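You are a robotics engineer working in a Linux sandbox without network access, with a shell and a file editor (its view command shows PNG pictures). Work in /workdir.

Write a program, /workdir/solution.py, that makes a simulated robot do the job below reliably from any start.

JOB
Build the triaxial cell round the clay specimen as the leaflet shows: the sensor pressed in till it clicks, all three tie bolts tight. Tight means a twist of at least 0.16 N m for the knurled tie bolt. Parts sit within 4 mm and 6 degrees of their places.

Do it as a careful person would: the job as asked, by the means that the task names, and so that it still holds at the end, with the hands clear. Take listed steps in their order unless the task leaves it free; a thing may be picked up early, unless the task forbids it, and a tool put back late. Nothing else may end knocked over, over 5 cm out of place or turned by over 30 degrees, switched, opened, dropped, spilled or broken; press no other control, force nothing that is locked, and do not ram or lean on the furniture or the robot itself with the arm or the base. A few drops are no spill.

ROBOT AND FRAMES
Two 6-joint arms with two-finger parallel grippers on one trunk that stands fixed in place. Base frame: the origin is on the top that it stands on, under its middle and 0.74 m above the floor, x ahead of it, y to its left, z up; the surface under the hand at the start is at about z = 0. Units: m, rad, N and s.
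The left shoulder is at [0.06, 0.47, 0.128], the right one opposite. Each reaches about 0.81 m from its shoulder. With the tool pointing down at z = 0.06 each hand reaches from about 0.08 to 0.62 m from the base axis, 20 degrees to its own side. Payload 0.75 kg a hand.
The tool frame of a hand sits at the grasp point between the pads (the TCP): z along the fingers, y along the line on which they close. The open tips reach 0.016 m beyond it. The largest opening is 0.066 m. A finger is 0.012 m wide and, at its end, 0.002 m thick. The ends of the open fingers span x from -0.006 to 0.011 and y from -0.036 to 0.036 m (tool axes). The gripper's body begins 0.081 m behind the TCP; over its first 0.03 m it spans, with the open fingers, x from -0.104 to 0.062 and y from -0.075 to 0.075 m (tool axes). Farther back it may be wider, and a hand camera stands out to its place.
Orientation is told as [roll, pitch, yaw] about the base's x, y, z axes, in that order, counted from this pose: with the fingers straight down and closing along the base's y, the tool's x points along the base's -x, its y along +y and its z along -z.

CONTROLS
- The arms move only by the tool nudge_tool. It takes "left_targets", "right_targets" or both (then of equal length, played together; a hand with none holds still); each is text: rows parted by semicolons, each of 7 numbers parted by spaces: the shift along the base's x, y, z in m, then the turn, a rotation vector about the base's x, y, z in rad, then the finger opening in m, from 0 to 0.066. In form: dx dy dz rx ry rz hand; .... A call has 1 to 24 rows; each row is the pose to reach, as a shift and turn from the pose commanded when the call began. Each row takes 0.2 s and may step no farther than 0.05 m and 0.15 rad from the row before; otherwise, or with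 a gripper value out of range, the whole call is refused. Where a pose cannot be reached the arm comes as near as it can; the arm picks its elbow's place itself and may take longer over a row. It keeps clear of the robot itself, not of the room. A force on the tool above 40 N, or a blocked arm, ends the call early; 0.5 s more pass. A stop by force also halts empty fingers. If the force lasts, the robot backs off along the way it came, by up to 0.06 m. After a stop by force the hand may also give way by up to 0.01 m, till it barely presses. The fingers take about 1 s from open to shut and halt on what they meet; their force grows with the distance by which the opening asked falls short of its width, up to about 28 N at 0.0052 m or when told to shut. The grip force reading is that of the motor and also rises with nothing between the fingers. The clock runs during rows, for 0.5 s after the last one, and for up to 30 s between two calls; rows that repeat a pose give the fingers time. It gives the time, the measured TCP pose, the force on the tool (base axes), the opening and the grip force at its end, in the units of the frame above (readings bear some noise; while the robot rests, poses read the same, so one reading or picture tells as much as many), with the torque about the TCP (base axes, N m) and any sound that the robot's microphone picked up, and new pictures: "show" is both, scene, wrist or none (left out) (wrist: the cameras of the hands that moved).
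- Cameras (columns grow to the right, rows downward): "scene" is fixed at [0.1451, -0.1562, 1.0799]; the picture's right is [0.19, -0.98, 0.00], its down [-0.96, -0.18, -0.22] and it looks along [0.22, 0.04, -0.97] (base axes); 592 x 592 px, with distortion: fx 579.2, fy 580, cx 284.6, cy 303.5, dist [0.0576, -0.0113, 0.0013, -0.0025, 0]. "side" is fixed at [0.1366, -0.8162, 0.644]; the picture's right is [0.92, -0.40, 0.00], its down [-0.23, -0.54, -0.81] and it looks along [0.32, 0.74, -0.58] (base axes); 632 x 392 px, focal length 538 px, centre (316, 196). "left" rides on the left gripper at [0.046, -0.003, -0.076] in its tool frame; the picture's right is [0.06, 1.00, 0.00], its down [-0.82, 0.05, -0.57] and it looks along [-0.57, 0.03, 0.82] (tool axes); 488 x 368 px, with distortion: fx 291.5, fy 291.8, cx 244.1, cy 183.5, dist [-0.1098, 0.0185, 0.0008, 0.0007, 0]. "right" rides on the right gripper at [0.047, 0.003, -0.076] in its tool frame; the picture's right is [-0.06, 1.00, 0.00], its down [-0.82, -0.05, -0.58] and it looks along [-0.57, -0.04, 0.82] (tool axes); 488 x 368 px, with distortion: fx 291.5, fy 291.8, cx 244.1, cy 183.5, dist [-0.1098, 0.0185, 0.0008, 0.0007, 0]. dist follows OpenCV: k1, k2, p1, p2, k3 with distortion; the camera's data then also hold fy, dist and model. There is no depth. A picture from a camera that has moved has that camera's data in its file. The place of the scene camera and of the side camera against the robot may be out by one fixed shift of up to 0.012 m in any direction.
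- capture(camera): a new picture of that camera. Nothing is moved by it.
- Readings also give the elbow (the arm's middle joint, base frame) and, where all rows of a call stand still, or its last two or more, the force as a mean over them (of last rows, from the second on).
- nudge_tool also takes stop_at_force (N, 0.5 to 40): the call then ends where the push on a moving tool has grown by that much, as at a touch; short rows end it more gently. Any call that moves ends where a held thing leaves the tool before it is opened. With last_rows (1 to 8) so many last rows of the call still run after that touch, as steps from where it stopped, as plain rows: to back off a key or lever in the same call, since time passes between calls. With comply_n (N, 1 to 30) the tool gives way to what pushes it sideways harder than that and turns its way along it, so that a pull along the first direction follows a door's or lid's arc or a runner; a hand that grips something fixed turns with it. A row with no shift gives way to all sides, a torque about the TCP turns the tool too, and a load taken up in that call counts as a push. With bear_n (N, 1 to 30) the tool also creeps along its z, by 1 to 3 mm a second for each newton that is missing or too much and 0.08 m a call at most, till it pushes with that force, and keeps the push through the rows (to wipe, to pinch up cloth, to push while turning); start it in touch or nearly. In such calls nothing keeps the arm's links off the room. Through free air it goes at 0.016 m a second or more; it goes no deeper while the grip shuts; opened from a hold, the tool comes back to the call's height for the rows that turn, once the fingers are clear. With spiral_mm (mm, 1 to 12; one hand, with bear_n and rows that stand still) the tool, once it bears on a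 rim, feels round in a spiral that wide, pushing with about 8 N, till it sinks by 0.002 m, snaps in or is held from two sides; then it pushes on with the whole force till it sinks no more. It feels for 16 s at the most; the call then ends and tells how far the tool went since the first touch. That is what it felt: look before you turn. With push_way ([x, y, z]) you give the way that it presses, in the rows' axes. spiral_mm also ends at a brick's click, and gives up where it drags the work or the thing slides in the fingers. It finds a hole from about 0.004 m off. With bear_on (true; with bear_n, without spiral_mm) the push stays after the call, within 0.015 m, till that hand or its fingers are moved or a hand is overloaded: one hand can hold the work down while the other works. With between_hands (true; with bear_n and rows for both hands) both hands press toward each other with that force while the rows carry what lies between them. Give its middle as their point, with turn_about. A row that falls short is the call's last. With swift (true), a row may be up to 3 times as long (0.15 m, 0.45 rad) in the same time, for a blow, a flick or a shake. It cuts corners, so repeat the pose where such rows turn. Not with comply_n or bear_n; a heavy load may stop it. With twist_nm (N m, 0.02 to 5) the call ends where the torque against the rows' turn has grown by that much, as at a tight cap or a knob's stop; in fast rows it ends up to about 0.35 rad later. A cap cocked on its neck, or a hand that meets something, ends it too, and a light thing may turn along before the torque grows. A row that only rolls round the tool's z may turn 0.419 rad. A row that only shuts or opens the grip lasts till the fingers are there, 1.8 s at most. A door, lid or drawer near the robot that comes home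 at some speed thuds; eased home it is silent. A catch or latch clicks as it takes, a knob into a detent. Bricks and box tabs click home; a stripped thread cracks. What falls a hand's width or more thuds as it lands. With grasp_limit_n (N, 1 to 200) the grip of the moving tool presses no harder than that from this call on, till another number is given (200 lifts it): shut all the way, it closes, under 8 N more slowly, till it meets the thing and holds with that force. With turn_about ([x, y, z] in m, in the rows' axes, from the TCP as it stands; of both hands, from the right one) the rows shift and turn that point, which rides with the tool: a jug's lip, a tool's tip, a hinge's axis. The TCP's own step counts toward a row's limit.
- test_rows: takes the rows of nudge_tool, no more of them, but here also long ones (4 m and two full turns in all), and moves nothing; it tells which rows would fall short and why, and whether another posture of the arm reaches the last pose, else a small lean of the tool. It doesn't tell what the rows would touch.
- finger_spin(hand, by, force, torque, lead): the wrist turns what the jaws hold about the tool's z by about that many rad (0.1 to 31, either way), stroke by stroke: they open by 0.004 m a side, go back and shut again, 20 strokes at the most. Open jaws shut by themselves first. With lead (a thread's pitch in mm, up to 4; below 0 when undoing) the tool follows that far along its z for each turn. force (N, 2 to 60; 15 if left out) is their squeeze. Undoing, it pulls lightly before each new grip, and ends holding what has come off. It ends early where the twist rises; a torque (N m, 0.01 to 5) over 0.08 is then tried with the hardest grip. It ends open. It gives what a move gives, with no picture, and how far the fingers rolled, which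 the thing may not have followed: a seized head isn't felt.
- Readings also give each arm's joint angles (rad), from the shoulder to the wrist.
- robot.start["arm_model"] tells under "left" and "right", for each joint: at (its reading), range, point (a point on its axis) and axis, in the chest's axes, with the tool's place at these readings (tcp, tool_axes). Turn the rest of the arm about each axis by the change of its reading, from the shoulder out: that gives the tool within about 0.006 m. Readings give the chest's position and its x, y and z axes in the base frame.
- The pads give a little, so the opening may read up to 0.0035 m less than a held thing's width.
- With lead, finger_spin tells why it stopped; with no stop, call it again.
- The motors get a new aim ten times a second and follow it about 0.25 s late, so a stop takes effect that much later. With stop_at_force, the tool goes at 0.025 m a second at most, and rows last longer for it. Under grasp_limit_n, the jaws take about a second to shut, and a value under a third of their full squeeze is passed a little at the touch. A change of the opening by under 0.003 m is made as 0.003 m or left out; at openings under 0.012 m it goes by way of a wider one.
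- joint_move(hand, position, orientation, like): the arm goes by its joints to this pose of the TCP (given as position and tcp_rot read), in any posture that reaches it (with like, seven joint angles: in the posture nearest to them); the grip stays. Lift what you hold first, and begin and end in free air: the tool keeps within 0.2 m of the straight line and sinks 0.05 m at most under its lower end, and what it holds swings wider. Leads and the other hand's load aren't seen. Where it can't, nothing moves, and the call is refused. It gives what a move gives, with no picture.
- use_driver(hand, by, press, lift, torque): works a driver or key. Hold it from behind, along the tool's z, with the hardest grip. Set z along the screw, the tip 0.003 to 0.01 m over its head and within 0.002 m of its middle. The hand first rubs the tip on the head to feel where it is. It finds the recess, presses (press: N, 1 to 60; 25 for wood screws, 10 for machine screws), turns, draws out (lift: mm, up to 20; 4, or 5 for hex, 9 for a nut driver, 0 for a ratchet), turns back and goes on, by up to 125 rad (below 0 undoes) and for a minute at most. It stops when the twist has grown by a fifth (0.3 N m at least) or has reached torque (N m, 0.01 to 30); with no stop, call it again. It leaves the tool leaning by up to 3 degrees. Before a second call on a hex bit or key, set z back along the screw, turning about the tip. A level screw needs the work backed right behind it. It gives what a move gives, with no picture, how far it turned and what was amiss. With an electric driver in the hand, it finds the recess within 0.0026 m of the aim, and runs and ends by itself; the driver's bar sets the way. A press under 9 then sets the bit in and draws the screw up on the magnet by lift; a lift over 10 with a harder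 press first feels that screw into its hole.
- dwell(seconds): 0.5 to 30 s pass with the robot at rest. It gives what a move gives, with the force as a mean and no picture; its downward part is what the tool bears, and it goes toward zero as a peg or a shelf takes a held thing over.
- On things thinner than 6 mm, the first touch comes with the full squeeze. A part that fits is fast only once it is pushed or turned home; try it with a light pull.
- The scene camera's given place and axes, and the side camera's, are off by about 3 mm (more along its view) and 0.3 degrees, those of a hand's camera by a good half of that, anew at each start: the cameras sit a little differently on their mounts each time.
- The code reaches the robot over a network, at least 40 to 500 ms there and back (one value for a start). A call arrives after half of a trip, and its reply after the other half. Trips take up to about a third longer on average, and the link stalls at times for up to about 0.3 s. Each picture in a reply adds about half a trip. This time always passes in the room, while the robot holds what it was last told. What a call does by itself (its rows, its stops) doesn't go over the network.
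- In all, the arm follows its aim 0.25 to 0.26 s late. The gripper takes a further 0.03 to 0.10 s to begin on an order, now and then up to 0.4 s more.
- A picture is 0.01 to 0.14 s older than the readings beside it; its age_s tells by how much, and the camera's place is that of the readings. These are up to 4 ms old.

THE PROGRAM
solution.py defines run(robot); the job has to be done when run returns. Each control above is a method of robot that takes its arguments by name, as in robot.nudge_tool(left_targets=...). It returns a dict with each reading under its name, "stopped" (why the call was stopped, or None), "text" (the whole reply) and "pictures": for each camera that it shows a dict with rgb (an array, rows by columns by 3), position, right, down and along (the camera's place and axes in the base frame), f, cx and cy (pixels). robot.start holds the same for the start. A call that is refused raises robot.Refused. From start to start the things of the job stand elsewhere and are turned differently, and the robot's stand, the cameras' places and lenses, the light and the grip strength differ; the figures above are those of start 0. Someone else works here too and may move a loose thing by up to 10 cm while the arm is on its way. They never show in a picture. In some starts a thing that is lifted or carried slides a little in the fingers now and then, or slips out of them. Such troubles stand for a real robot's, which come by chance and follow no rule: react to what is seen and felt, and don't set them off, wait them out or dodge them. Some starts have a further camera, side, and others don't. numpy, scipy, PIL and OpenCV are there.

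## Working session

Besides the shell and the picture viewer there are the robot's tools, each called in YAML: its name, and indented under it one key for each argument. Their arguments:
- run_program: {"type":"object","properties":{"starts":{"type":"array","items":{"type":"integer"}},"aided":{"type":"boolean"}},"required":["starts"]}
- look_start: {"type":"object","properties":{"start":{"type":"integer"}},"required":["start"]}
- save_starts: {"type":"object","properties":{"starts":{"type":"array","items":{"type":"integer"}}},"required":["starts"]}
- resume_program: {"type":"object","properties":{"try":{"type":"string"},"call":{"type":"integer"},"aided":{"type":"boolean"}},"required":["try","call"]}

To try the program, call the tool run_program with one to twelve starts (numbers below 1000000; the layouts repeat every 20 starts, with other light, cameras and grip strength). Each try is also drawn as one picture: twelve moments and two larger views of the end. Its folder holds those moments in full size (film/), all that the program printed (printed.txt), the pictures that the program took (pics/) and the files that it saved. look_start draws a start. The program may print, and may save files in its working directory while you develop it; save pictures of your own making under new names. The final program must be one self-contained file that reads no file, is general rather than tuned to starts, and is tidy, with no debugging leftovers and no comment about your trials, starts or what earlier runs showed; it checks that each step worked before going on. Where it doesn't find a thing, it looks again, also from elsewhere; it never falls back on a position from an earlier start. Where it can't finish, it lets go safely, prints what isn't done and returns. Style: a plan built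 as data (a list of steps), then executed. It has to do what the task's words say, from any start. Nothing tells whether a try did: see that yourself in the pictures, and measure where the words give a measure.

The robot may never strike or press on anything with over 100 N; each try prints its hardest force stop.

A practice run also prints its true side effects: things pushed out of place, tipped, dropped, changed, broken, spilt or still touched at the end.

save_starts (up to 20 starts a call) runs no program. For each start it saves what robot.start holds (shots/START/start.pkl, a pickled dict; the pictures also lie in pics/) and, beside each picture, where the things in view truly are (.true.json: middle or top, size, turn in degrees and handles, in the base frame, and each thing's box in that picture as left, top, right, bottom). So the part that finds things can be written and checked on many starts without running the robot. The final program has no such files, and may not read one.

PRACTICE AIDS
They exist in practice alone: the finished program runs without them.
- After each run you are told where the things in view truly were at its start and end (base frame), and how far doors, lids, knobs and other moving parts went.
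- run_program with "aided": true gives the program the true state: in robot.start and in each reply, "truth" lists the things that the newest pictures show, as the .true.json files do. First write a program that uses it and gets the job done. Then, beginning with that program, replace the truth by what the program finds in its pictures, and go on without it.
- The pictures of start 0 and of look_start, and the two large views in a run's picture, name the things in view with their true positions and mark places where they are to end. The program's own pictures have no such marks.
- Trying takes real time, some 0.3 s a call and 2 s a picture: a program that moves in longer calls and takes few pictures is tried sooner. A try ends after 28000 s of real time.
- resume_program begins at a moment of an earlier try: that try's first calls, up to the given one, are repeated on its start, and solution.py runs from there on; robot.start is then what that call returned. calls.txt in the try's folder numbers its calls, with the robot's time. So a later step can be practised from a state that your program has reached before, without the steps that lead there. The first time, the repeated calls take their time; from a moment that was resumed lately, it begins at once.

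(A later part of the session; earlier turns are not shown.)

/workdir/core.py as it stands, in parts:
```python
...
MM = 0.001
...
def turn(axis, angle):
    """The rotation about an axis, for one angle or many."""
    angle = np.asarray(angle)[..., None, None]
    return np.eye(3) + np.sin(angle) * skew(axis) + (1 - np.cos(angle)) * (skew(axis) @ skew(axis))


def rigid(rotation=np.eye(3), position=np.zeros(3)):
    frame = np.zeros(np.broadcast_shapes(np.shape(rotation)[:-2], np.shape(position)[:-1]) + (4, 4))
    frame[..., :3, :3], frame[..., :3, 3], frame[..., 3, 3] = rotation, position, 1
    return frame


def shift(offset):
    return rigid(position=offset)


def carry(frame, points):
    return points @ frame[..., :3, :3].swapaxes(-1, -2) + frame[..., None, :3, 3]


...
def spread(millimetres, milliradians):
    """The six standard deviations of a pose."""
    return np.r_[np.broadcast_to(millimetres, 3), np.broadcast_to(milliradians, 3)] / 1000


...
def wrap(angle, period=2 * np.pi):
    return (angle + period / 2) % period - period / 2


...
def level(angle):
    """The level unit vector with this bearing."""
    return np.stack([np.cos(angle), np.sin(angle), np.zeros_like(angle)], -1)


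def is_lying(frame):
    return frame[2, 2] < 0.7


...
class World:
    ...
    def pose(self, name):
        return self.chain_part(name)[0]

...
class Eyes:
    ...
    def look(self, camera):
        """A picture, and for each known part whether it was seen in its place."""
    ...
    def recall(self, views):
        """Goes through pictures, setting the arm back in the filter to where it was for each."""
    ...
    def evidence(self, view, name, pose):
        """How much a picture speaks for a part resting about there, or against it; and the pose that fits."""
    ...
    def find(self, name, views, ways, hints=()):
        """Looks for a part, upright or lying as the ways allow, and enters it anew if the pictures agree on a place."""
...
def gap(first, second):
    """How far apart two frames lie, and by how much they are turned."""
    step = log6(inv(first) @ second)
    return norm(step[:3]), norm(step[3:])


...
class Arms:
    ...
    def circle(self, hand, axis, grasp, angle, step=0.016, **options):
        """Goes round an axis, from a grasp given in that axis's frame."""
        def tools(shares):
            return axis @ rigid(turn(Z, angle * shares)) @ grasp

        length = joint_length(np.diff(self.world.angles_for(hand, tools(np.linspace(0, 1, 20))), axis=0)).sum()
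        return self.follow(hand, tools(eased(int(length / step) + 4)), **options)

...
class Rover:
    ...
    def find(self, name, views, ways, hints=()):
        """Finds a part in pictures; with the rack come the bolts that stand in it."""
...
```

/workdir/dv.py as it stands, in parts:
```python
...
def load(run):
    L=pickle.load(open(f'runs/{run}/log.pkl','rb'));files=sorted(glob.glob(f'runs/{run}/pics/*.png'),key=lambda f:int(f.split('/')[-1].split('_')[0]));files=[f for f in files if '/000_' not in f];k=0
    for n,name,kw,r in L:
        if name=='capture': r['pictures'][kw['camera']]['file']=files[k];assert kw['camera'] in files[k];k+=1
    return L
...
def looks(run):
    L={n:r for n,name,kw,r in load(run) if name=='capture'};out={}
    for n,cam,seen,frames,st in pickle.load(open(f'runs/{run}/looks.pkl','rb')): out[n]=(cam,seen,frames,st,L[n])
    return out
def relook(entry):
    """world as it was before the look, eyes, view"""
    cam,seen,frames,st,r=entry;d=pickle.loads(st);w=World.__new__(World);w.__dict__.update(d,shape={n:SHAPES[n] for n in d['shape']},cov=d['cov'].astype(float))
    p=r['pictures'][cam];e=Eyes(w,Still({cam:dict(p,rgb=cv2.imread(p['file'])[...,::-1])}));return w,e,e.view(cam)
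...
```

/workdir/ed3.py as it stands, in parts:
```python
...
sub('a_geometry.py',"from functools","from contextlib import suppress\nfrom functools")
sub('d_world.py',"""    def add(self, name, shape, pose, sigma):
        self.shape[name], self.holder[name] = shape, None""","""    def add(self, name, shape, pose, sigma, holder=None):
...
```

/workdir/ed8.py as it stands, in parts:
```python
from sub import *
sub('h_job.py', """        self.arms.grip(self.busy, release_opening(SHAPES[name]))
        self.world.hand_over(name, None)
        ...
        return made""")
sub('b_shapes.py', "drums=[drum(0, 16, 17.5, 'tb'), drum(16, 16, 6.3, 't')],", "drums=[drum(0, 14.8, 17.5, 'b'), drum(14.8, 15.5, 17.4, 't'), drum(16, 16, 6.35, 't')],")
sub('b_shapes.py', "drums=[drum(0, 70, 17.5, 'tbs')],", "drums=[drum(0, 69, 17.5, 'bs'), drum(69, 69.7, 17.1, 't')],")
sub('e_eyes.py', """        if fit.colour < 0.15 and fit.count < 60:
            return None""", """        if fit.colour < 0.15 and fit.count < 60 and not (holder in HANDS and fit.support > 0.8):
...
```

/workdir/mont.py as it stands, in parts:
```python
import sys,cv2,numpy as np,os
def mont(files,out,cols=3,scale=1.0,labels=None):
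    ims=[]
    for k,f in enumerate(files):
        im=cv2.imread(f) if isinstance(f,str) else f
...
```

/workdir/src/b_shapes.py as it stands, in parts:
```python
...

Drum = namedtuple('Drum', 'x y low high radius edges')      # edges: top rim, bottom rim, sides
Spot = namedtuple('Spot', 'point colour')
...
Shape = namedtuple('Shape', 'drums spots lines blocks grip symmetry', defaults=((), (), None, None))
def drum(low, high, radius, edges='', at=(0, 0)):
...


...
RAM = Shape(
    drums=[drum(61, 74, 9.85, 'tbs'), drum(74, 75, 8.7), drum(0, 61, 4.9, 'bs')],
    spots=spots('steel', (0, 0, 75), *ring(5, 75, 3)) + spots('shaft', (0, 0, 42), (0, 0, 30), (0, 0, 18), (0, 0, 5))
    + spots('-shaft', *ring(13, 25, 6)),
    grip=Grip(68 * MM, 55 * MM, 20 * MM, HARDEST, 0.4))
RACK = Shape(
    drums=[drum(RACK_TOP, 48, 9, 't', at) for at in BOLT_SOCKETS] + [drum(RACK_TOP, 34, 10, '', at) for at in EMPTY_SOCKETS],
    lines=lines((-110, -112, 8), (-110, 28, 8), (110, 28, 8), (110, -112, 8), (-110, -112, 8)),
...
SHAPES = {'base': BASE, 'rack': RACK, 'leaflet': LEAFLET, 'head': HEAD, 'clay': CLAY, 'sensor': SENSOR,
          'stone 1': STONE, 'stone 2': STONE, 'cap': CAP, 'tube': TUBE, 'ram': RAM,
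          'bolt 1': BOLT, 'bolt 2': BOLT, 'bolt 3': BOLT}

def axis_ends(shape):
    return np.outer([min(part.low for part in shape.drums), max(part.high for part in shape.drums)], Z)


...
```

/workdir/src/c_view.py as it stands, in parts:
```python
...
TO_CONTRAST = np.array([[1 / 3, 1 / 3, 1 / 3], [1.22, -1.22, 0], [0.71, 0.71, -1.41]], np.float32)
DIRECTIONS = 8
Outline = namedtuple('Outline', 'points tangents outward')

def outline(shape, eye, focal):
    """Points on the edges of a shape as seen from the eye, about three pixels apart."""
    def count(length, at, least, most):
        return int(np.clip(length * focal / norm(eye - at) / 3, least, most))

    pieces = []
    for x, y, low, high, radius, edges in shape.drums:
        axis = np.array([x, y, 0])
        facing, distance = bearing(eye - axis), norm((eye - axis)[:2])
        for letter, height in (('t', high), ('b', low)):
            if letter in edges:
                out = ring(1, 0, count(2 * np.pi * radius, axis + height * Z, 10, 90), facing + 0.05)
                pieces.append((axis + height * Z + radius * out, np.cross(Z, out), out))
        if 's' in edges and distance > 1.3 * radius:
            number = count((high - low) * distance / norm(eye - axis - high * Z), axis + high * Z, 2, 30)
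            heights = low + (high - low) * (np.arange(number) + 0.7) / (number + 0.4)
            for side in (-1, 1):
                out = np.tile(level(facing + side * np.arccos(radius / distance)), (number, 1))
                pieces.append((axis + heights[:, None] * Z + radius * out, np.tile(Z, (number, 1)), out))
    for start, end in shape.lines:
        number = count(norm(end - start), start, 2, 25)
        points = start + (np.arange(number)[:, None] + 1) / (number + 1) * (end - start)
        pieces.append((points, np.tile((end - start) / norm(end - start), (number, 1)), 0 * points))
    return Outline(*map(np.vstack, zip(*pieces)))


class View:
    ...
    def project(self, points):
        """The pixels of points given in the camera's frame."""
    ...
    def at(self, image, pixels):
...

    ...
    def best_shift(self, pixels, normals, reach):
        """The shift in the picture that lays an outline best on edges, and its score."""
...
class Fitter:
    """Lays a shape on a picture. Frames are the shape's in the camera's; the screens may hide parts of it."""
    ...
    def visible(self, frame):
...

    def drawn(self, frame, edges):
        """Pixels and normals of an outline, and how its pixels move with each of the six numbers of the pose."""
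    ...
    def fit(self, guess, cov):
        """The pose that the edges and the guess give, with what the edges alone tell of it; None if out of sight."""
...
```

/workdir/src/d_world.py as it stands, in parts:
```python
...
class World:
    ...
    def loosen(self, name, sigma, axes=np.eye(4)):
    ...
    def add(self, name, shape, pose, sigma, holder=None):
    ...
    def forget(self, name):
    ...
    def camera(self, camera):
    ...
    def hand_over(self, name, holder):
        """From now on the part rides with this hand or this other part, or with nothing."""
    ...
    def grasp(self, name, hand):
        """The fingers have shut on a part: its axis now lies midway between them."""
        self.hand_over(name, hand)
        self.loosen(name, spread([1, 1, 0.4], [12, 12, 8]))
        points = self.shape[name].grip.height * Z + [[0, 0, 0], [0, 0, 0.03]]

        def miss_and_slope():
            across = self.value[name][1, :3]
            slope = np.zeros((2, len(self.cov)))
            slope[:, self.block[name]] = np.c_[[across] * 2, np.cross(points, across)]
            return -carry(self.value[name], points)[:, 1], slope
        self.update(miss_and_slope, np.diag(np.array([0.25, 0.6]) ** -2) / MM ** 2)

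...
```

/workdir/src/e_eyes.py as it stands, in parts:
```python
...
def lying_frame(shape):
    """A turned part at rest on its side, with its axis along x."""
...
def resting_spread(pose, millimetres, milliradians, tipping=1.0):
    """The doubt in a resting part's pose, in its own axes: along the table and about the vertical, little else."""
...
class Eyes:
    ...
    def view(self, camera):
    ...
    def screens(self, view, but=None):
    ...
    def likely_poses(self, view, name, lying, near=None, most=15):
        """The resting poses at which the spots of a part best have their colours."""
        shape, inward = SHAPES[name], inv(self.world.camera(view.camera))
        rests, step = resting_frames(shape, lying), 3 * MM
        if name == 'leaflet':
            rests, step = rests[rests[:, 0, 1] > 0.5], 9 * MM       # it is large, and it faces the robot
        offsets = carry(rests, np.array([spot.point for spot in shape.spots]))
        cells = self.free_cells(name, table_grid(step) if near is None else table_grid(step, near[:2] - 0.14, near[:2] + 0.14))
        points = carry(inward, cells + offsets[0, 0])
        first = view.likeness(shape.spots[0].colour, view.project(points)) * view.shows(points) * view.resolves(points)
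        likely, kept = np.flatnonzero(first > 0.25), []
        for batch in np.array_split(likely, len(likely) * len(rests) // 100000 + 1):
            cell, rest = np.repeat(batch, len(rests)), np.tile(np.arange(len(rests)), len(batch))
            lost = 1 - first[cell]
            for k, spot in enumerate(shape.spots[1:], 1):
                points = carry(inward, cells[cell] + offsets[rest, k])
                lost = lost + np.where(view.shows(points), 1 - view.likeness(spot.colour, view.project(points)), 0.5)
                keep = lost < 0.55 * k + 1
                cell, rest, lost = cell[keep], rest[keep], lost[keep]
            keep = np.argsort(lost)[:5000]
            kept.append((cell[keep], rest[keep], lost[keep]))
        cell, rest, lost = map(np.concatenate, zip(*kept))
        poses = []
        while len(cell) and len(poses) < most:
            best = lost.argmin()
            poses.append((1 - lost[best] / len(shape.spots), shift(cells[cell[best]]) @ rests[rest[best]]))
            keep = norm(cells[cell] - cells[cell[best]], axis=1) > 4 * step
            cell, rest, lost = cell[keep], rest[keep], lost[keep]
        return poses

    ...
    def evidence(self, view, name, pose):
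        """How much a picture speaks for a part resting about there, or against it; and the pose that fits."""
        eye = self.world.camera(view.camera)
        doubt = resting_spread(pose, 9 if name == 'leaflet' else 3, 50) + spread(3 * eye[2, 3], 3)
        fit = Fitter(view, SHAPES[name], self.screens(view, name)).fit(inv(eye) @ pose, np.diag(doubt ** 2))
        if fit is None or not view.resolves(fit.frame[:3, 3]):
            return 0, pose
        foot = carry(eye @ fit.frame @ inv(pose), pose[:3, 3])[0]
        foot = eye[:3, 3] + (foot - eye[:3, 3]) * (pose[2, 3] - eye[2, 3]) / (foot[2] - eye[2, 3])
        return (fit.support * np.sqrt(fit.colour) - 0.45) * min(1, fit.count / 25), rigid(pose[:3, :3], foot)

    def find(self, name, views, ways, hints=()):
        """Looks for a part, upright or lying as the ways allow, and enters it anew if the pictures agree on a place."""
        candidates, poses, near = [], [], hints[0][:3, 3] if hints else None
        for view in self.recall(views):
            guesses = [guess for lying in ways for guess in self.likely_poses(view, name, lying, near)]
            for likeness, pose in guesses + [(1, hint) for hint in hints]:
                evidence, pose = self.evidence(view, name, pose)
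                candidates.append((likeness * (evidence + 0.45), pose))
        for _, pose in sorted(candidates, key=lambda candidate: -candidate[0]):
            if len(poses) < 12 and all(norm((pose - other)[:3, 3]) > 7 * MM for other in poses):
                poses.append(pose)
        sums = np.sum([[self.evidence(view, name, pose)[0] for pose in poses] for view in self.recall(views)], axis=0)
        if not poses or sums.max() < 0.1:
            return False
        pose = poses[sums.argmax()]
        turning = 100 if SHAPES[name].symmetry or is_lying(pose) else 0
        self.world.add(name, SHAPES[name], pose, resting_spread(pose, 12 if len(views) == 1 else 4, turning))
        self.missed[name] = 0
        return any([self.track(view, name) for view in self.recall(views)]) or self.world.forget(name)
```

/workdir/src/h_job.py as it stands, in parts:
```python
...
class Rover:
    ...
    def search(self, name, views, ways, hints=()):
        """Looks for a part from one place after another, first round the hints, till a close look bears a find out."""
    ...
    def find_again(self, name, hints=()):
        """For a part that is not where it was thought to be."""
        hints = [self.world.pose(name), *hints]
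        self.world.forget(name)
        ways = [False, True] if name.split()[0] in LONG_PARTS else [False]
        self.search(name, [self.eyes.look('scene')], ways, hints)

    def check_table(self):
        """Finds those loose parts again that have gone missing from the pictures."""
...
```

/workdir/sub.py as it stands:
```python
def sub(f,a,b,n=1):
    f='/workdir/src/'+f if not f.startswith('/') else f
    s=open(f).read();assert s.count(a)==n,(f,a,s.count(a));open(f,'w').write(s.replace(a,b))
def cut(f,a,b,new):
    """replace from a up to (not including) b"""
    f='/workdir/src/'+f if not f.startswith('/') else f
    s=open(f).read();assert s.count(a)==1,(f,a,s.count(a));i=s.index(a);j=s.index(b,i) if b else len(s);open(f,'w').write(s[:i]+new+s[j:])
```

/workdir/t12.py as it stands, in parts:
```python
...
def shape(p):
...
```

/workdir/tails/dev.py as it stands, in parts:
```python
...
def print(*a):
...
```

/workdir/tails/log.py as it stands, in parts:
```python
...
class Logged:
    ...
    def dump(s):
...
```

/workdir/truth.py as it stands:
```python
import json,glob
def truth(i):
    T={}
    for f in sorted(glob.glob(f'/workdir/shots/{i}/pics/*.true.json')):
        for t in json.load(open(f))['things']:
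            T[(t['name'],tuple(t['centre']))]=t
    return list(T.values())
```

```bash
cd /workdir; cat > ed9.py <<'EOF'
from sub import *
sub('b_shapes.py', "Drum = namedtuple('Drum', 'x y low high radius edges')      # edges: top rim, bottom rim, sides",
 "Drum = namedtuple('Drum', 'x y low high radius edges')      # edges: top rim, bottom rim, sides, gleam")
sub('b_shapes.py', """RACK = Shape(
""", """# On its side the polished ram blends with its shadow, but for a pale stripe that mirrors the room above.
FALLEN_RAM = RAM._replace(
    drums=[drum(61, 74.5, 9.85, 'tbg'), drum(0, 61, 4.9, 'bg')],
    spots=spots('steel', (-8, 0, 68), *[(-4, 0, z) for z in (54, 38, 22, 6)], (-7, -3, 68), (-7, 3, 68))
    + spots('-steel', *itertools.product([0], (-6, 6), (54, 38, 22, 6))))
RACK = Shape(
""")
sub('b_shapes.py', """def axis_ends(shape):""", """def guise(name, lying):
    \"\"\"The shape that a part shows when it rests on the table.\"\"\"
    return FALLEN_RAM if lying and name == 'ram' else SHAPES[name]


def axis_ends(shape):""")
sub('c_view.py', """        if 's' in edges and distance > 1.3 * radius:
""", """        if {'s', 'g'} & set(edges) and distance > 1.3 * radius:
            middle, half = (facing, np.arccos(radius / distance)) if 's' in edges else (np.pi + wrap(facing - np.pi) / 2, GLEAM)
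""")
sub('c_view.py', "out = np.tile(level(facing + side * np.arccos(radius / distance)), (number, 1))", "out = np.tile(level(middle + side * half), (number, 1))")
sub('c_view.py', "DIRECTIONS = 8\n", "DIRECTIONS, GLEAM = 8, 0.72\n")
sub('e_eyes.py', "shape, inward = SHAPES[name], inv(self.world.camera(view.camera))", "shape, inward = guise(name, lying), inv(self.world.camera(view.camera))")
sub('e_eyes.py', "fit = Fitter(view, SHAPES[name], self.screens(view, name)).fit(inv(eye) @ pose, np.diag(doubt ** 2))", "fit = Fitter(view, guise(name, is_lying(pose)), self.screens(view, name)).fit(inv(eye) @ pose, np.diag(doubt ** 2))")
sub('e_eyes.py', "self.world.add(name, SHAPES[name], pose, resting_spread", "self.world.add(name, guise(name, is_lying(pose)), pose, resting_spread")
sub('d_world.py', """        self.hand_over(name, hand)
        self.loosen(name, spread([1, 1, 0.4]""", """        self.hand_over(name, hand)
        self.shape[name] = SHAPES[name]
        self.loosen(name, spread([1, 1, 0.4]""")
EOF
python3 ed9.py; python3 build.py; cat > t28.py <<'EOF'
from dv import *
np.set_printoptions(precision=2)
K=looks('028_start409');S=FALLEN_RAM
def lying(shape,tip,head):
    return rigid(turn(Z,head),np.r_[tip,0])@shift(-lying_frame(shape)[:3,3]*(X+Y))@lying_frame(shape)
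h=np.arctan2(73,14)
V=[relook(K[n]) for n in (962,964,966,970,973,978,980,982,995,998,1014,1030,1032,1061,968,993)]
for w,e,v in V: w.forget('ram')
def score(P):
    s=0
    for w,e,v in V:
        fr=inv(w.camera(v.camera))@P;ft=Fitter(v,S,e.screens(v,'ram'));ed=ft.visible(fr)
        if len(ed.points)>14: s+=v.best_shift(*ft.drawn(fr,ed)[:2],1)[0]
    return s/len(V)
best=[]
for dx in np.arange(-3,8,1.):
  for dy in np.arange(-2,7,1.5):
    for dh in (-0.1,-0.07,-0.04,0,0.04):
        mid=np.array([.530+dx*MM,-.281+dy*MM]);tip=mid-0.0375*level(np.array(h+dh))[:2]
        best.append((score(lying(S,tip,h+dh)),dx,dy,dh,tip))
best.sort(key=lambda b:-b[0])
for b in best[:4]: print(b)
T=lying(S,best[0][4],h+best[0][3]);pickle.dump(T,open('v/T409.pkl','wb'))
for g in (0.55,0.62,0.68,0.75,0.82): core.GLEAM=g;print(g,score(T))
core.GLEAM=GLEAM
ims=[]
for w,e,v in V:
    eye=w.camera(v.camera);doubt=resting_spread(T,3,50)+spread(3*eye[2,3],3)
    ft=Fitter(v,S,e.screens(v,'ram'));f=ft.fit(inv(eye)@T,np.diag(doubt**2))
    sc=3;im=cv2.resize(v.rgb[...,::-1],None,fx=sc,fy=sc,interpolation=cv2.INTER_CUBIC)
    for u in v.project(carry(f.frame,ft.visible(f.frame).points)): cv2.circle(im,tuple(np.round(((u+.5)*sc-.5)*16).astype(int)),14,(0,255,0),-1,cv2.LINE_AA,4)
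    u=v.project(carry(f.frame,np.array([[0,0,.038]])))[0];ims.append(cv2.getRectSubPix(im,(360,360),tuple(map(float,(u+.5)*sc-.5))))
    print('s%.2f c%.2f n%d'%(f.support,f.colour,f.count),*[v.at(v.colours,v.project(carry(f.frame,s.point)[0]))-v.table for s in S.spots[:3]+S.spots[9:11]+S.spots[13:14]])
mont(ims,'v/a.png',4,1)
EOF
python3 t28.py
```

```text
(np.float64(0.5031222359746808), np.float64(2.0), np.float64(1.0), -0.1, array([ 0.52, -0.32]))
(np.float64(0.5022001500132129), np.float64(2.0), np.float64(2.5), -0.1, array([ 0.52, -0.31]))
(np.float64(0.5000202559009291), np.float64(3.0), np.float64(2.5), -0.1, array([ 0.52, -0.31]))
(np.float64(0.49965352342461394), np.float64(3.0), np.float64(1.0), -0.1, array([ 0.52, -0.32]))
0.55 0.540574930270089
0.62 0.5287149690298588
0.68 0.5134846573686105
0.75 0.4952831522607483
0.82 0.47964742475701694
s0.63 c0.44 n43 [-0.  -0.  -0.3] [ 0.01 -0.01 -0.34] [-0.02  0.04 -0.32] [-0.03  0.06 -0.03] [-0.02  0.05 -0.07] [ 0.   -0.01 -0.22]
s0.74 c0.95 n69 [-0.01  0.05  0.04] [-0.01  0.05 -0.05] [-0.02  0.05  0.02] [-0.01  0.01 -0.06] [-0.01  0.01 -0.03] [ 0.01 -0.   -0.45]
s0.75 c0.95 n59 [-0.01  0.05 -0.03] [-0.02  0.05 -0.06] [-0.01  0.05 -0.05] [-0.01  0.01 -0.07] [-0.01  0.01  0.  ] [ 0.    0.01 -0.44]
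s0.75 c0.92 n68 [-0.02  0.05  0.04] [-0.02  0.05 -0.03] [-0.02  0.05  0.  ] [-0.01  0.01 -0.07] [-0.01  0.   -0.01] [ 0.01 -0.01 -0.45]
s0.54 c0.86 n85 [-0.    0.03  0.07] [-0.02  0.05 -0.03] [-0.01  0.03 -0.04] [-0.   -0.   -0.05] [-0.01  0.01 -0.03] [ 0.01 -0.01 -0.48]
s0.65 c0.93 n63 [-0.02  0.05 -0.03] [-0.02  0.03 -0.1 ] [-0.01  0.04 -0.04] [-0.01  0.01 -0.02] [-0.01  0.01 -0.  ] [ 0.   0.  -0.5]
s0.80 c0.93 n66 [-0.01  0.05  0.  ] [-0.02  0.05 -0.04] [-0.02  0.05 -0.02] [-0.    0.01 -0.05] [-0.01  0.02 -0.04] [ 0.    0.   -0.34]
s0.77 c0.95 n69 [-0.02  0.05  0.03] [-0.02  0.05 -0.01] [-0.02  0.05  0.  ] [-0.01  0.01 -0.03] [-0.01  0.01 -0.03] [ 0.   -0.   -0.45]
s0.54 c0.39 n69 [-0.01  0.02 -0.4 ] [ 0.  -0.  -0.6] [-0.    0.01 -0.57] [-0.02  0.05 -0.04] [-0.02  0.05 -0.01] [ 0.   -0.01 -0.18]
s0.97 c0.76 n58 [ 0.    0.02 -0.24] [ 0.    0.03 -0.07] [-0.    0.03 -0.01] [ 0.02 -0.03 -0.29] [ 0.02 -0.03 -0.3 ] [ 0.03 -0.03 -0.54]
s0.62 c0.88 n107 [-0.02  0.02 -0.05] [-0.01  0.04 -0.08] [-0.02  0.04 -0.12] [-0.   -0.01 -0.18] [-0.   -0.01 -0.12] [ 0.01 -0.01 -0.54]
s0.98 c0.89 n58 [-0.01  0.02 -0.38] [-0.01  0.04 -0.1 ] [-0.01  0.04 -0.05] [ 0.01 -0.02 -0.39] [ 0.01 -0.02 -0.31] [ 0.01 -0.02 -0.54]
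s0.81 c0.93 n64 [-0.01  0.04 -0.24] [-0.02  0.04 -0.04] [-0.01  0.05  0.01] [ 0.01 -0.02 -0.26] [ 0.   -0.03 -0.24] [ 0.01 -0.02 -0.45]
s0.59 c0.45 n80 [-0.01 -0.01  0.24] [-0.02  0.01  0.01] [-0.01  0.    0.09] [-0.   -0.02  0.24] [-0.02  0.02  0.46] [ 0.01 -0.05 -0.23]
s0.57 c0.23 n28 [-0.01  0.06 -0.68] [ 0.   -0.   -0.62] [ 0.01 -0.01 -0.6 ] [-0.02  0.05 -0.19] [-0.01  0.05 -0.16] [ 0.01 -0.   -0.29]
s0.77 c0.92 n66 [-0.01  0.05 -0.03] [ 0.    0.05 -0.07] [-0.02  0.05 -0.03] [-0.01  0.01 -0.09] [-0.01  0.   -0.03] [ 0.01 -0.   -0.34]
```

View /workdir/v/a.png

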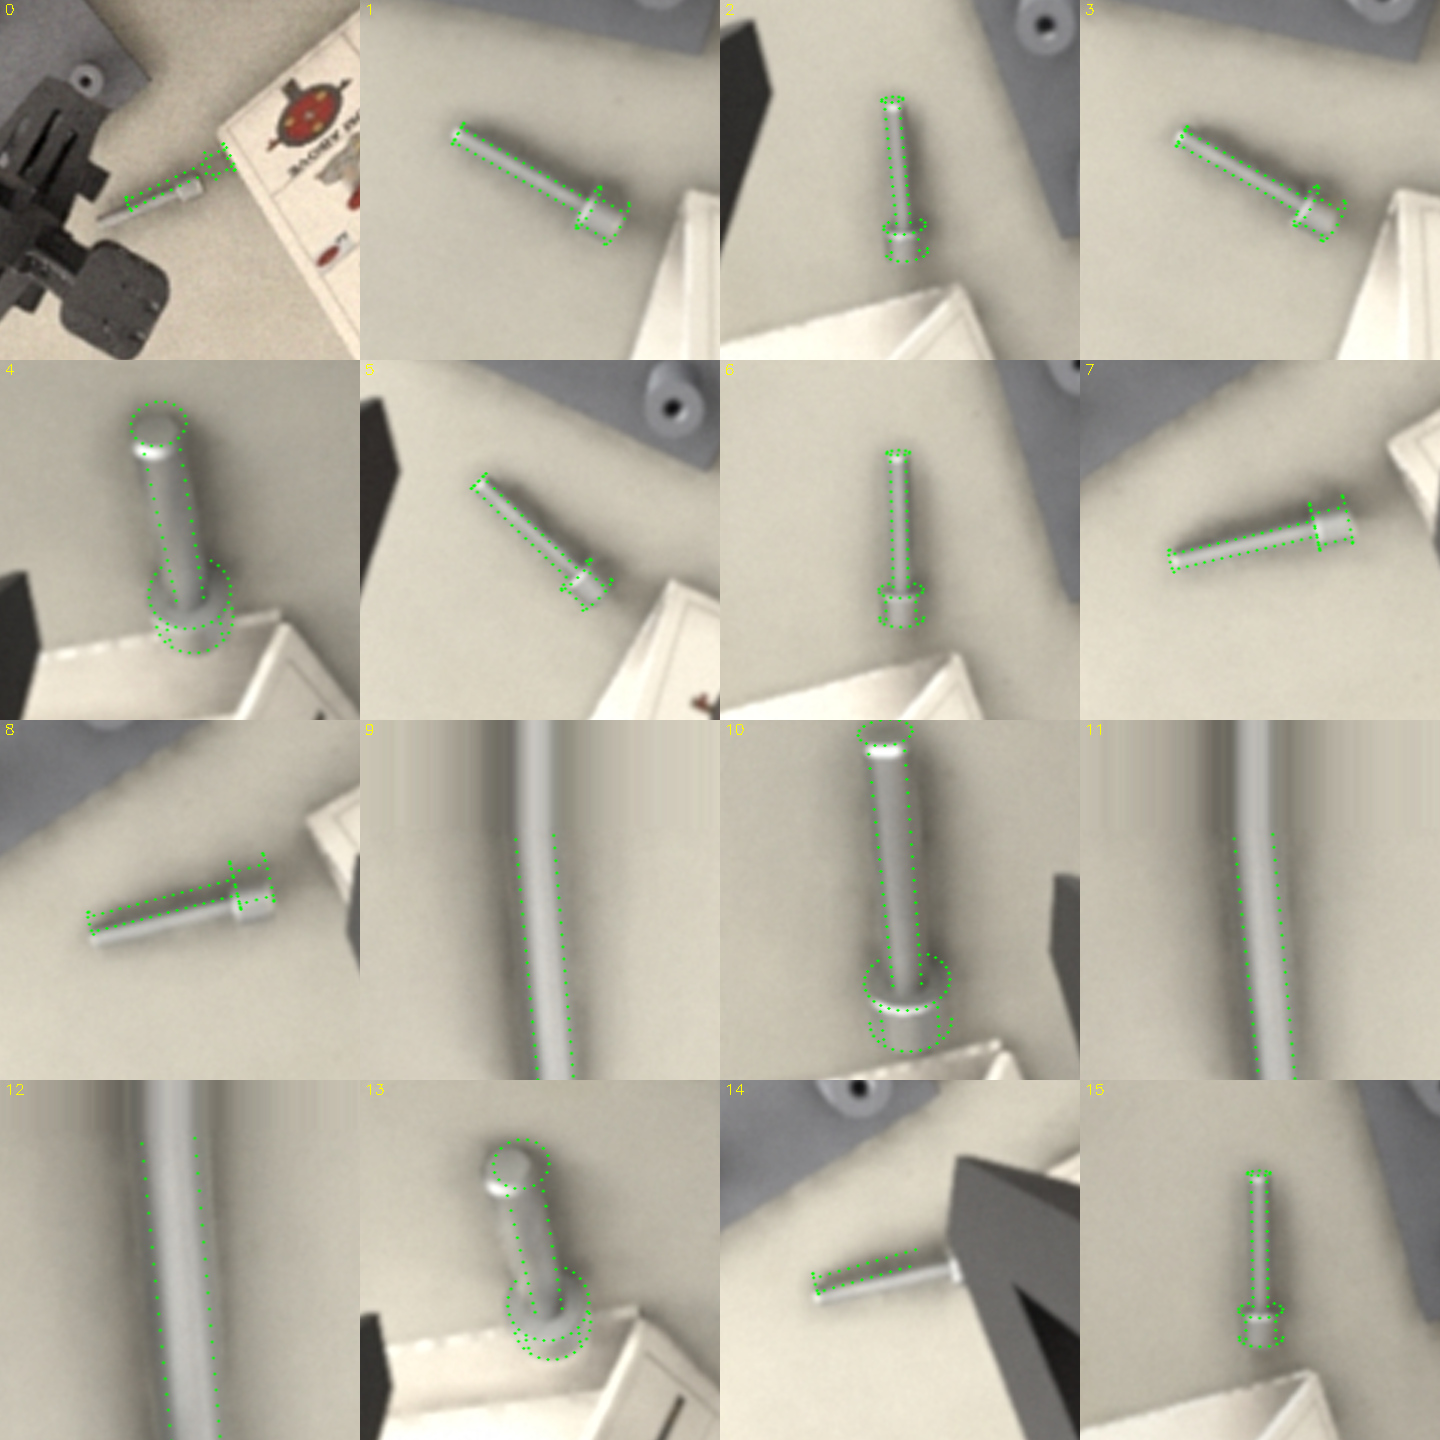

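```bash
cd /workdir; cat > t29.py <<'EOF'
from dv import *
np.set_printoptions(precision=2)
K=looks('028_start409');T=pickle.load(open('v/T409.pkl','rb'))
for g in (0.45,0.52,0.6):
  core.GLEAM=g
  out=[]
  for n in (964,966,970,973,978,980,982,995,998,1014,1030,1032,1061,968,993):
    w,e,v=relook(K[n]);w.forget('ram');eye=w.camera(v.camera);doubt=resting_spread(T,3,50)+spread(3*eye[2,3],3)
    f=Fitter(v,FALLEN_RAM,e.screens(v,'ram')).fit(inv(eye)@T,np.diag(doubt**2));out.append('%.2f/%.2f'%(f.support,f.colour))
  print(g,*out)
  for ns in ((962,),(962,964),(962,964,966),(976,978),(976,978,980,982),(1001,1003),(1001,1003,1005),(1064,1066)):
    w,e,v=relook(K[ns[-1]]);w.forget('ram');views=[]
    for n in ns:
        v=relook(K[n])[2];views.append(v)
    ok=e.find('ram',views,[False,True],[shift([.519,-.29,0.03])])
    if ok: P=w.pose('ram');print('  ',ns,(carry(P,np.array([[0,0,.068]]))-carry(T,np.array([[0,0,.068]])))[0]*1000,'ang %.2f'%gap(P,T)[1],[round(float(e.evidence(v,'ram',P)[0]),2) for v in e.recall(views)])
    else: print('  ',ns,'none')
EOF
python3 t29.py
```

```text
0.45 0.84/0.96 0.85/0.94 0.81/0.92 0.48/0.82 0.79/0.97 0.86/0.93 0.83/0.96 0.75/0.96 0.90/0.76 0.63/0.89 0.91/0.88 0.92/0.94 0.55/0.43 0.96/0.96 0.86/0.92
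   (962,) [-4.64 26.7   1.93] ang 0.04 [-0.13]
   (962, 964) [ 3.14 -1.03 -0.06] ang 0.02 [0.41, 0.37]
   (962, 964, 966) [ 2.19 -3.29  1.1 ] ang 0.02 [-0.12, 0.35, 0.39]
   (976, 978) [-5.05  1.23  0.06] ang 0.12 [0.1, 0.31]
   (976, 978, 980, 982) [3.42 0.17 0.07] ang 0.10 [0.22, 0.05, 0.1, 0.08]
   (1001, 1003) [2.54 1.17 0.03] ang 0.09 [0.05, 0.26]
   (1001, 1003, 1005) [2.02 1.24 0.02] ang 0.09 [0.07, 0.07, 0.07]
   (1064, 1066) [0.6  2.36 0.14] ang 0.10 [0.16, -0.02]
0.52 0.83/0.95 0.86/0.94 0.82/0.94 0.52/0.82 0.81/0.97 0.85/0.93 0.81/0.96 0.75/0.96 0.90/0.76 0.65/0.89 0.91/0.88 0.89/0.94 0.58/0.43 0.96/0.96 0.85/0.92
   (962,) [-3.18 25.96  1.92] ang 0.04 [-0.11]
   (962, 964) [-17.05 -61.12  -0.92] ang 3.10 [0.46, 0.05]
   (962, 964, 966) [ 3.   -0.48 -0.24] ang 0.02 [0.38, 0.36, 0.41]
   (976, 978) [ 4.68 -0.05  0.13] ang 0.09 [0.16, 0.04]
   (976, 978, 980, 982) [3.43 0.08 0.06] ang 0.10 [0.2, 0.06, 0.15, 0.08]
   (1001, 1003) [1.64 2.29 0.14] ang 0.04 [0.12, 0.3]
   (1001, 1003, 1005) [0.72 1.47 0.01] ang 0.03 [0.36, 0.3, 0.31]
   (1064, 1066) [-0.2   1.93  0.08] ang 0.07 [0.15, 0.35]
0.6 0.83/0.95 0.86/0.94 0.84/0.93 0.56/0.83 0.79/0.97 0.80/0.93 0.78/0.96 0.74/0.96 0.88/0.75 0.67/0.89 0.90/0.89 0.87/0.93 0.60/0.45 0.96/0.96 0.80/0.92
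   (962,) [-4.89 26.76  1.93] ang 0.07 [-0.12]
   (962, 964) [-17.18 -60.61  -0.72] ang 3.09 [0.46, 0.04]
   (962, 964, 966) [-1.31 -0.31 -0.16] ang 0.00 [0.02, 0.35, 0.39]
   (976, 978) [ 3.24 -0.72  0.03] ang 0.01 [0.47, 0.33]
   (976, 978, 980, 982) [ 2.17 -0.26 -0.01] ang 0.02 [0.49, 0.33, 0.35, 0.3]
   (1001, 1003) [ 1.64  1.68 -0.14] ang 0.04 [0.36, 0.29]
   (1001, 1003, 1005) [1.15 1.34 0.02] ang 0.02 [0.05, 0.38, 0.34]
   (1064, 1066) [0.6  2.06 0.12] ang 0.11 [0.16, -0.05]
```

```bash
cd /workdir; python3 - <<'EOF'
from sub import *
sub('c_view.py', "DIRECTIONS, GLEAM = 8, 0.72\n", "DIRECTIONS = 8\nGLEAM = 0.55        # half the angle that the pale stripe spans on a polished rod\n")
sub('h_job.py', """        self.search(name, [self.eyes.look('scene')], ways, hints)
""", """        self.search(name, [self.eyes.look('scene')], ways, hints)
        self.world.loosen(name, resting_spread(self.world.pose(name), 1.5, 25))
""")
EOF
ls runs/028_start409/*.pkl; sed -n 945,965p runs/028_start409/calls.txt | cut -c1-100; ./mk "dict(cap=4000,state='028_start409/state_948.pkl')"
```

```text
runs/028_start409/log.pkl
runs/028_start409/looks.pkl
runs/028_start409/state_1072.pkl
runs/028_start409/state_129.pkl
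runs/028_start409/state_168.pkl
runs/028_start409/state_203.pkl
runs/028_start409/state_235.pkl
runs/028_start409/state_276.pkl
runs/028_start409/state_313.pkl
runs/028_start409/state_362.pkl
runs/028_start409/state_407.pkl
runs/028_start409/state_449.pkl
runs/028_start409/state_48.pkl
runs/028_start409/state_644.pkl
runs/028_start409/state_828.pkl
runs/028_start409/state_93.pkl
runs/028_start409/state_948.pkl
945 1969.3 s capture
946 1969.6 s capture
947 1972.8 s nudge_tool
948 1973.9 s dwell
949 1974.0 s capture
950 1981.0 s nudge_tool
951 1984.1 s nudge_tool
952 1984.2 s capture
953 1986.7 s nudge_tool
954 1986.9 s capture
955 1989.0 s nudge_tool
956 1989.1 s capture
957 1990.7 s nudge_tool
958 1992.9 s nudge_tool
959 1993.8 s joint_move
960 1995.2 s nudge_tool
961 1998.2 s nudge_tool
962 1998.3 s capture
963 2002.9 s nudge_tool
964 2003.0 s capture
965 2008.2 s nudge_tool
```

resume_program:
  try: "028_start409"
  call: 948

```text
start 409: the program ran to its end; ended at 2073 s after 55 calls; force stops 0; side effects: none; picture: runs/029_start409/film.png
truly, at the start (base frame, m): triaxial cell base middle [0.364, -0.094, 0.021], turned -91.0 degrees; porous stone middle [0.311, 0.065, 0.004], turned 17.0 degrees; clay specimen middle [0.116, 0.197, 0.035], turned -50.0 degrees; porous stone middle [0.118, 0.054, 0.004], turned -173.0 degrees; loading cap middle [0.126, -0.022, 0.008], turned -54.0 degrees; clear tube middle [0.347, 0.214, 0.066], turned 32.0 degrees; head plate middle [0.233, 0.336, 0.018], turned -178.0 degrees; loading ram middle [0.519, -0.29, 0.038], turned 34.0 degrees; pressure sensor middle [0.236, -0.344, 0.012], turned 110.0 degrees; knurled tie bolt middle [0.441, -0.26, 0.095], turned -90.0 degrees; knurled tie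 bolt middle [0.441, -0.34, 0.095], turned -90.0 degrees; knurled tie bolt middle [0.441, -0.42, 0.095], turned -90.0 degrees; bolt rack middle [0.4, -0.34, 0.024], turned -90.0 degrees; leaflet middle [0.623, -0.012, 0.133], turned -91.0 degrees
truly, at the end (base frame, m): triaxial cell base middle [0.364, -0.094, 0.021], turned -91.0 degrees; porous stone middle [0.391, -0.094, 0.124], turned -42.0 degrees; clay specimen middle [0.389, -0.093, 0.085], turned -71.0 degrees; porous stone middle [0.39, -0.094, 0.046], turned -163.0 degrees; loading cap middle [0.391, -0.093, 0.136], turned -114.0 degrees; clear tube middle [0.391, -0.095, 0.09], turned -18.0 degrees; head plate middle [0.39, -0.094, 0.168], turned -91.0 degrees; loading ram middle [0.39, -0.094, 0.181], turned -6.0 degrees; pressure sensor middle [0.28, -0.093, 0.054], turned 129.0 degrees; knurled tie bolt middle [0.436, -0.095, 0.111], turned -60.0 degrees; knurled tie bolt middle [0.368, -0.054, 0.111], turned 0.0 degrees; knurled tie bolt middle [0.367, -0.134, 0.111], turned -28.0 degrees; bolt rack middle [0.4, -0.34, 0.024], turned -90.0 degrees
fit ram: the ram has left the hand
find again ram 963
calls 949 1003
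```

```bash
cd /workdir; cut -c1-150 runs/029_start409/dev.txt; grep -n -B3 -A3 "force on the tool" runs/028_start400/dev.txt | cut -c1-150 | head -80
```

```text
STEP 13 fit ram call 949 cpu 1 mem 81
  950 look scene ok: be hd rm b1 b2  
TAKE ram right cost 0.7 o42 [-1.4 22.6]
  952 move r 18 rows t=1986 miss [ 0.4 -0.9 -0.6] 
  953 look right ok: rm  
  954 move r 5 rows t=1989 miss [-0.1  0.1 -0.6] 
  955 look right ok: rm  
  956 move r 3 rows t=1991 miss [1.3 0.4 1.5] tz 0.00 
  957 look right ok: rm  
  958 move r 1 rows t=1993 miss [0.9 0.3 0.7] tz -0.02 
  959 grip r 0 -> 18.4 33.0 
  961 move r 6 rows t=1997 miss [-0.3  0.1  0.2] tz 0.01 stopped in row 7 (right hand): the held thing left the tool; the commanded pose is now the me
!!! fit ram: the ram has left the hand
  962 grip r 34 -> 34.0 0.0 
  963 move r 7 rows t=2002 miss [0.6 0.6 0.8] 
!!! find again ram 963
  964 look scene ok: be hd sr b1 b2 b3  
  965 move r 13 rows t=2007 miss [ 1.2 -0.1 -0.3] 
  966 look right ok: be te b1 b3  
  967 move r 9 rows t=2013 miss [-0.6 -0.2  0.3] 
  968 look right ok: be hd rm b1  
     FOUND ram [ 523.3 -288.4    0.1] lean 0
  969 look scene ok: be hd sr rm b1 b2 b3  
TAKE ram right cost 0.8 o42 [68.9 22.5]
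  970 move r 9 rows t=2019 miss [ 0.5 -0.3  0.3] 
  971 look right ok: be hd rm b1  
  972 move r 5 rows t=2022 miss [-0.2  0.4  0.1] 
  973 look right ok: be rm  
  974 move r 3 rows t=2024 miss [ 0.9  0.1 -0.6] tz 0.00 
  975 look right ok: rm  
  976 grip r 0 -> 18.700000000000003 33.1 
  977 move r 6 rows t=2028 miss [1.  0.  0.1] tz 0.13 
  978 look right ok: rm  
     offset ram [ 130.3 -195.6  -93.6] lean 1.1 
     in hand vs plan [-0.8  0.2  1.3 16.1 10.  -1.2]
  979 move l 8 rows t=2032 miss [-0.7  0.3 -0.2] 
  980 move r 20 rows t=2038 miss [ 0.1 -0.4  0. ] 
  981 look right ok: hd rm b1 b2  
  982 look left ok: be hd sr te rm b1 b2 b3  
     offset ram [ 0.2 -0.6 72.8] lean 0.3 
  983 move r 2 rows t=2040 miss [-0.1  1.1 -0.5] 
  984 look right ok: hd rm b1 b2  
  985 look left ok: be hd sr te rm b1 b2 b3  
     offset ram [-0.4  1.  59.8] lean 0.0 
  986 move r 2 rows t=2043 miss [-0.2  0.2  0.7] 
  987 look right ok: hd rm b1 b2  
  988 look left ok: be hd sr te rm b1 b2 b3  
     offset ram [-0.1  0.1 49.4] lean 0.1 
     LOWER
  989 move r 3 rows t=2046 miss [0.6 0.3 0.1] tz 0.01 
  990 move r 3 rows t=2048 miss [ 0.6  0.4 -0.7] tz 0.02 
  991 move r 3 rows t=2050 miss [ 0.6  0.5 -0.4] tz 0.00 
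  992 move r 2 rows t=2052 miss [-0.  -0.1  2.2] tz -0.01 
  993 look right ok: hd rm b2 b3  
  994 look left ok: be hd sr te rm b1 b2 b3  
     offset ram [0.6 0.3 0.1] lean 0.3 
  995 grip r 34 -> 34.3 0.0 
  996 move r 8 rows t=2057 miss [-0.6 -0.2  1.1] 
  997 look right ok: hd rm b1 b2 b3  
  998 look left ok: be hd sr te rm b1 b2 b3  
     offset ram [ 0.5 -0.  -0.4] lean 0.6 
  1000 move l 23 rows t=2064 miss [0.3 0.6 0.5] 
  1002 move r 24 rows t=2072 miss [-0.2 -0.3  0.2] 
END {'bolt 1': array([ 0.1, 46.5, 25.5]), 'bolt 2': array([-40.1, -22.9,  25.4]), 'bolt 3': array([ 39.7, -23.1,  25.3]), 'head': array([ -0.4,  -0.1,
381-     offset head [ 0.2 -1.9 19.3] lean 0.2 
382-  332 move l 1 rows t=625 miss [ 0.1 -1.8 -7.9] 
383-  333 move l 2 rows t=627 miss [ 0.2  0.  -9.9] 
384:  335 move l 2 rows t=629 miss [  0.1   0.6 -11.6] stopped in row 5 (left hand): the force on the tool passed its limit at 40 N (the readings are 
385-  336 look left ok: hd  
386-  337 look right ok: be hd te b1  
387-     offset head [-0.4  1.   1.3] lean 1.1 
388-  338 move l 2 rows t=632 miss [ 0.5  0.3 -6.1] 
389:  340 move l 1 rows t=635 miss [ 1.   0.4 -8.8] stopped in row 3 (left hand): the force on the tool passed its limit at 40 N (the readings are fro
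390-  341 look left ok: hd  
391-  342 look right ok: be hd te b1  
392-     offset head [0.5 0.7 4.2] lean 0.6 
--
397-  347 look right ok: be hd te b1  
398-     offset head [ 0.3  1.  11.3] lean 0.3 
399-     LOWER
400:  349 move l 3 rows t=645 miss [-0.1  2.3  5.8] tz 0.00 stopped in row 3 (left hand): the force on the tool passed its limit at 40 N (the readings
401-  350 look left ok: hd  
402-  351 look right ok: be hd te b1  
403-     offset head [-0.3  2.9  4.4] lean 1.0 
404:  353 move l 2 rows t=649 miss [-1.2  1.7  8. ] tz 0.00 stopped in row 4 (left hand): the force on the tool passed its limit at 40 N (the readings
405-  354 look left ok: hd  
406-  355 look right ok: be hd te b1  
407-     offset head [-1.1  1.9  2.9] lean 0.6 
```

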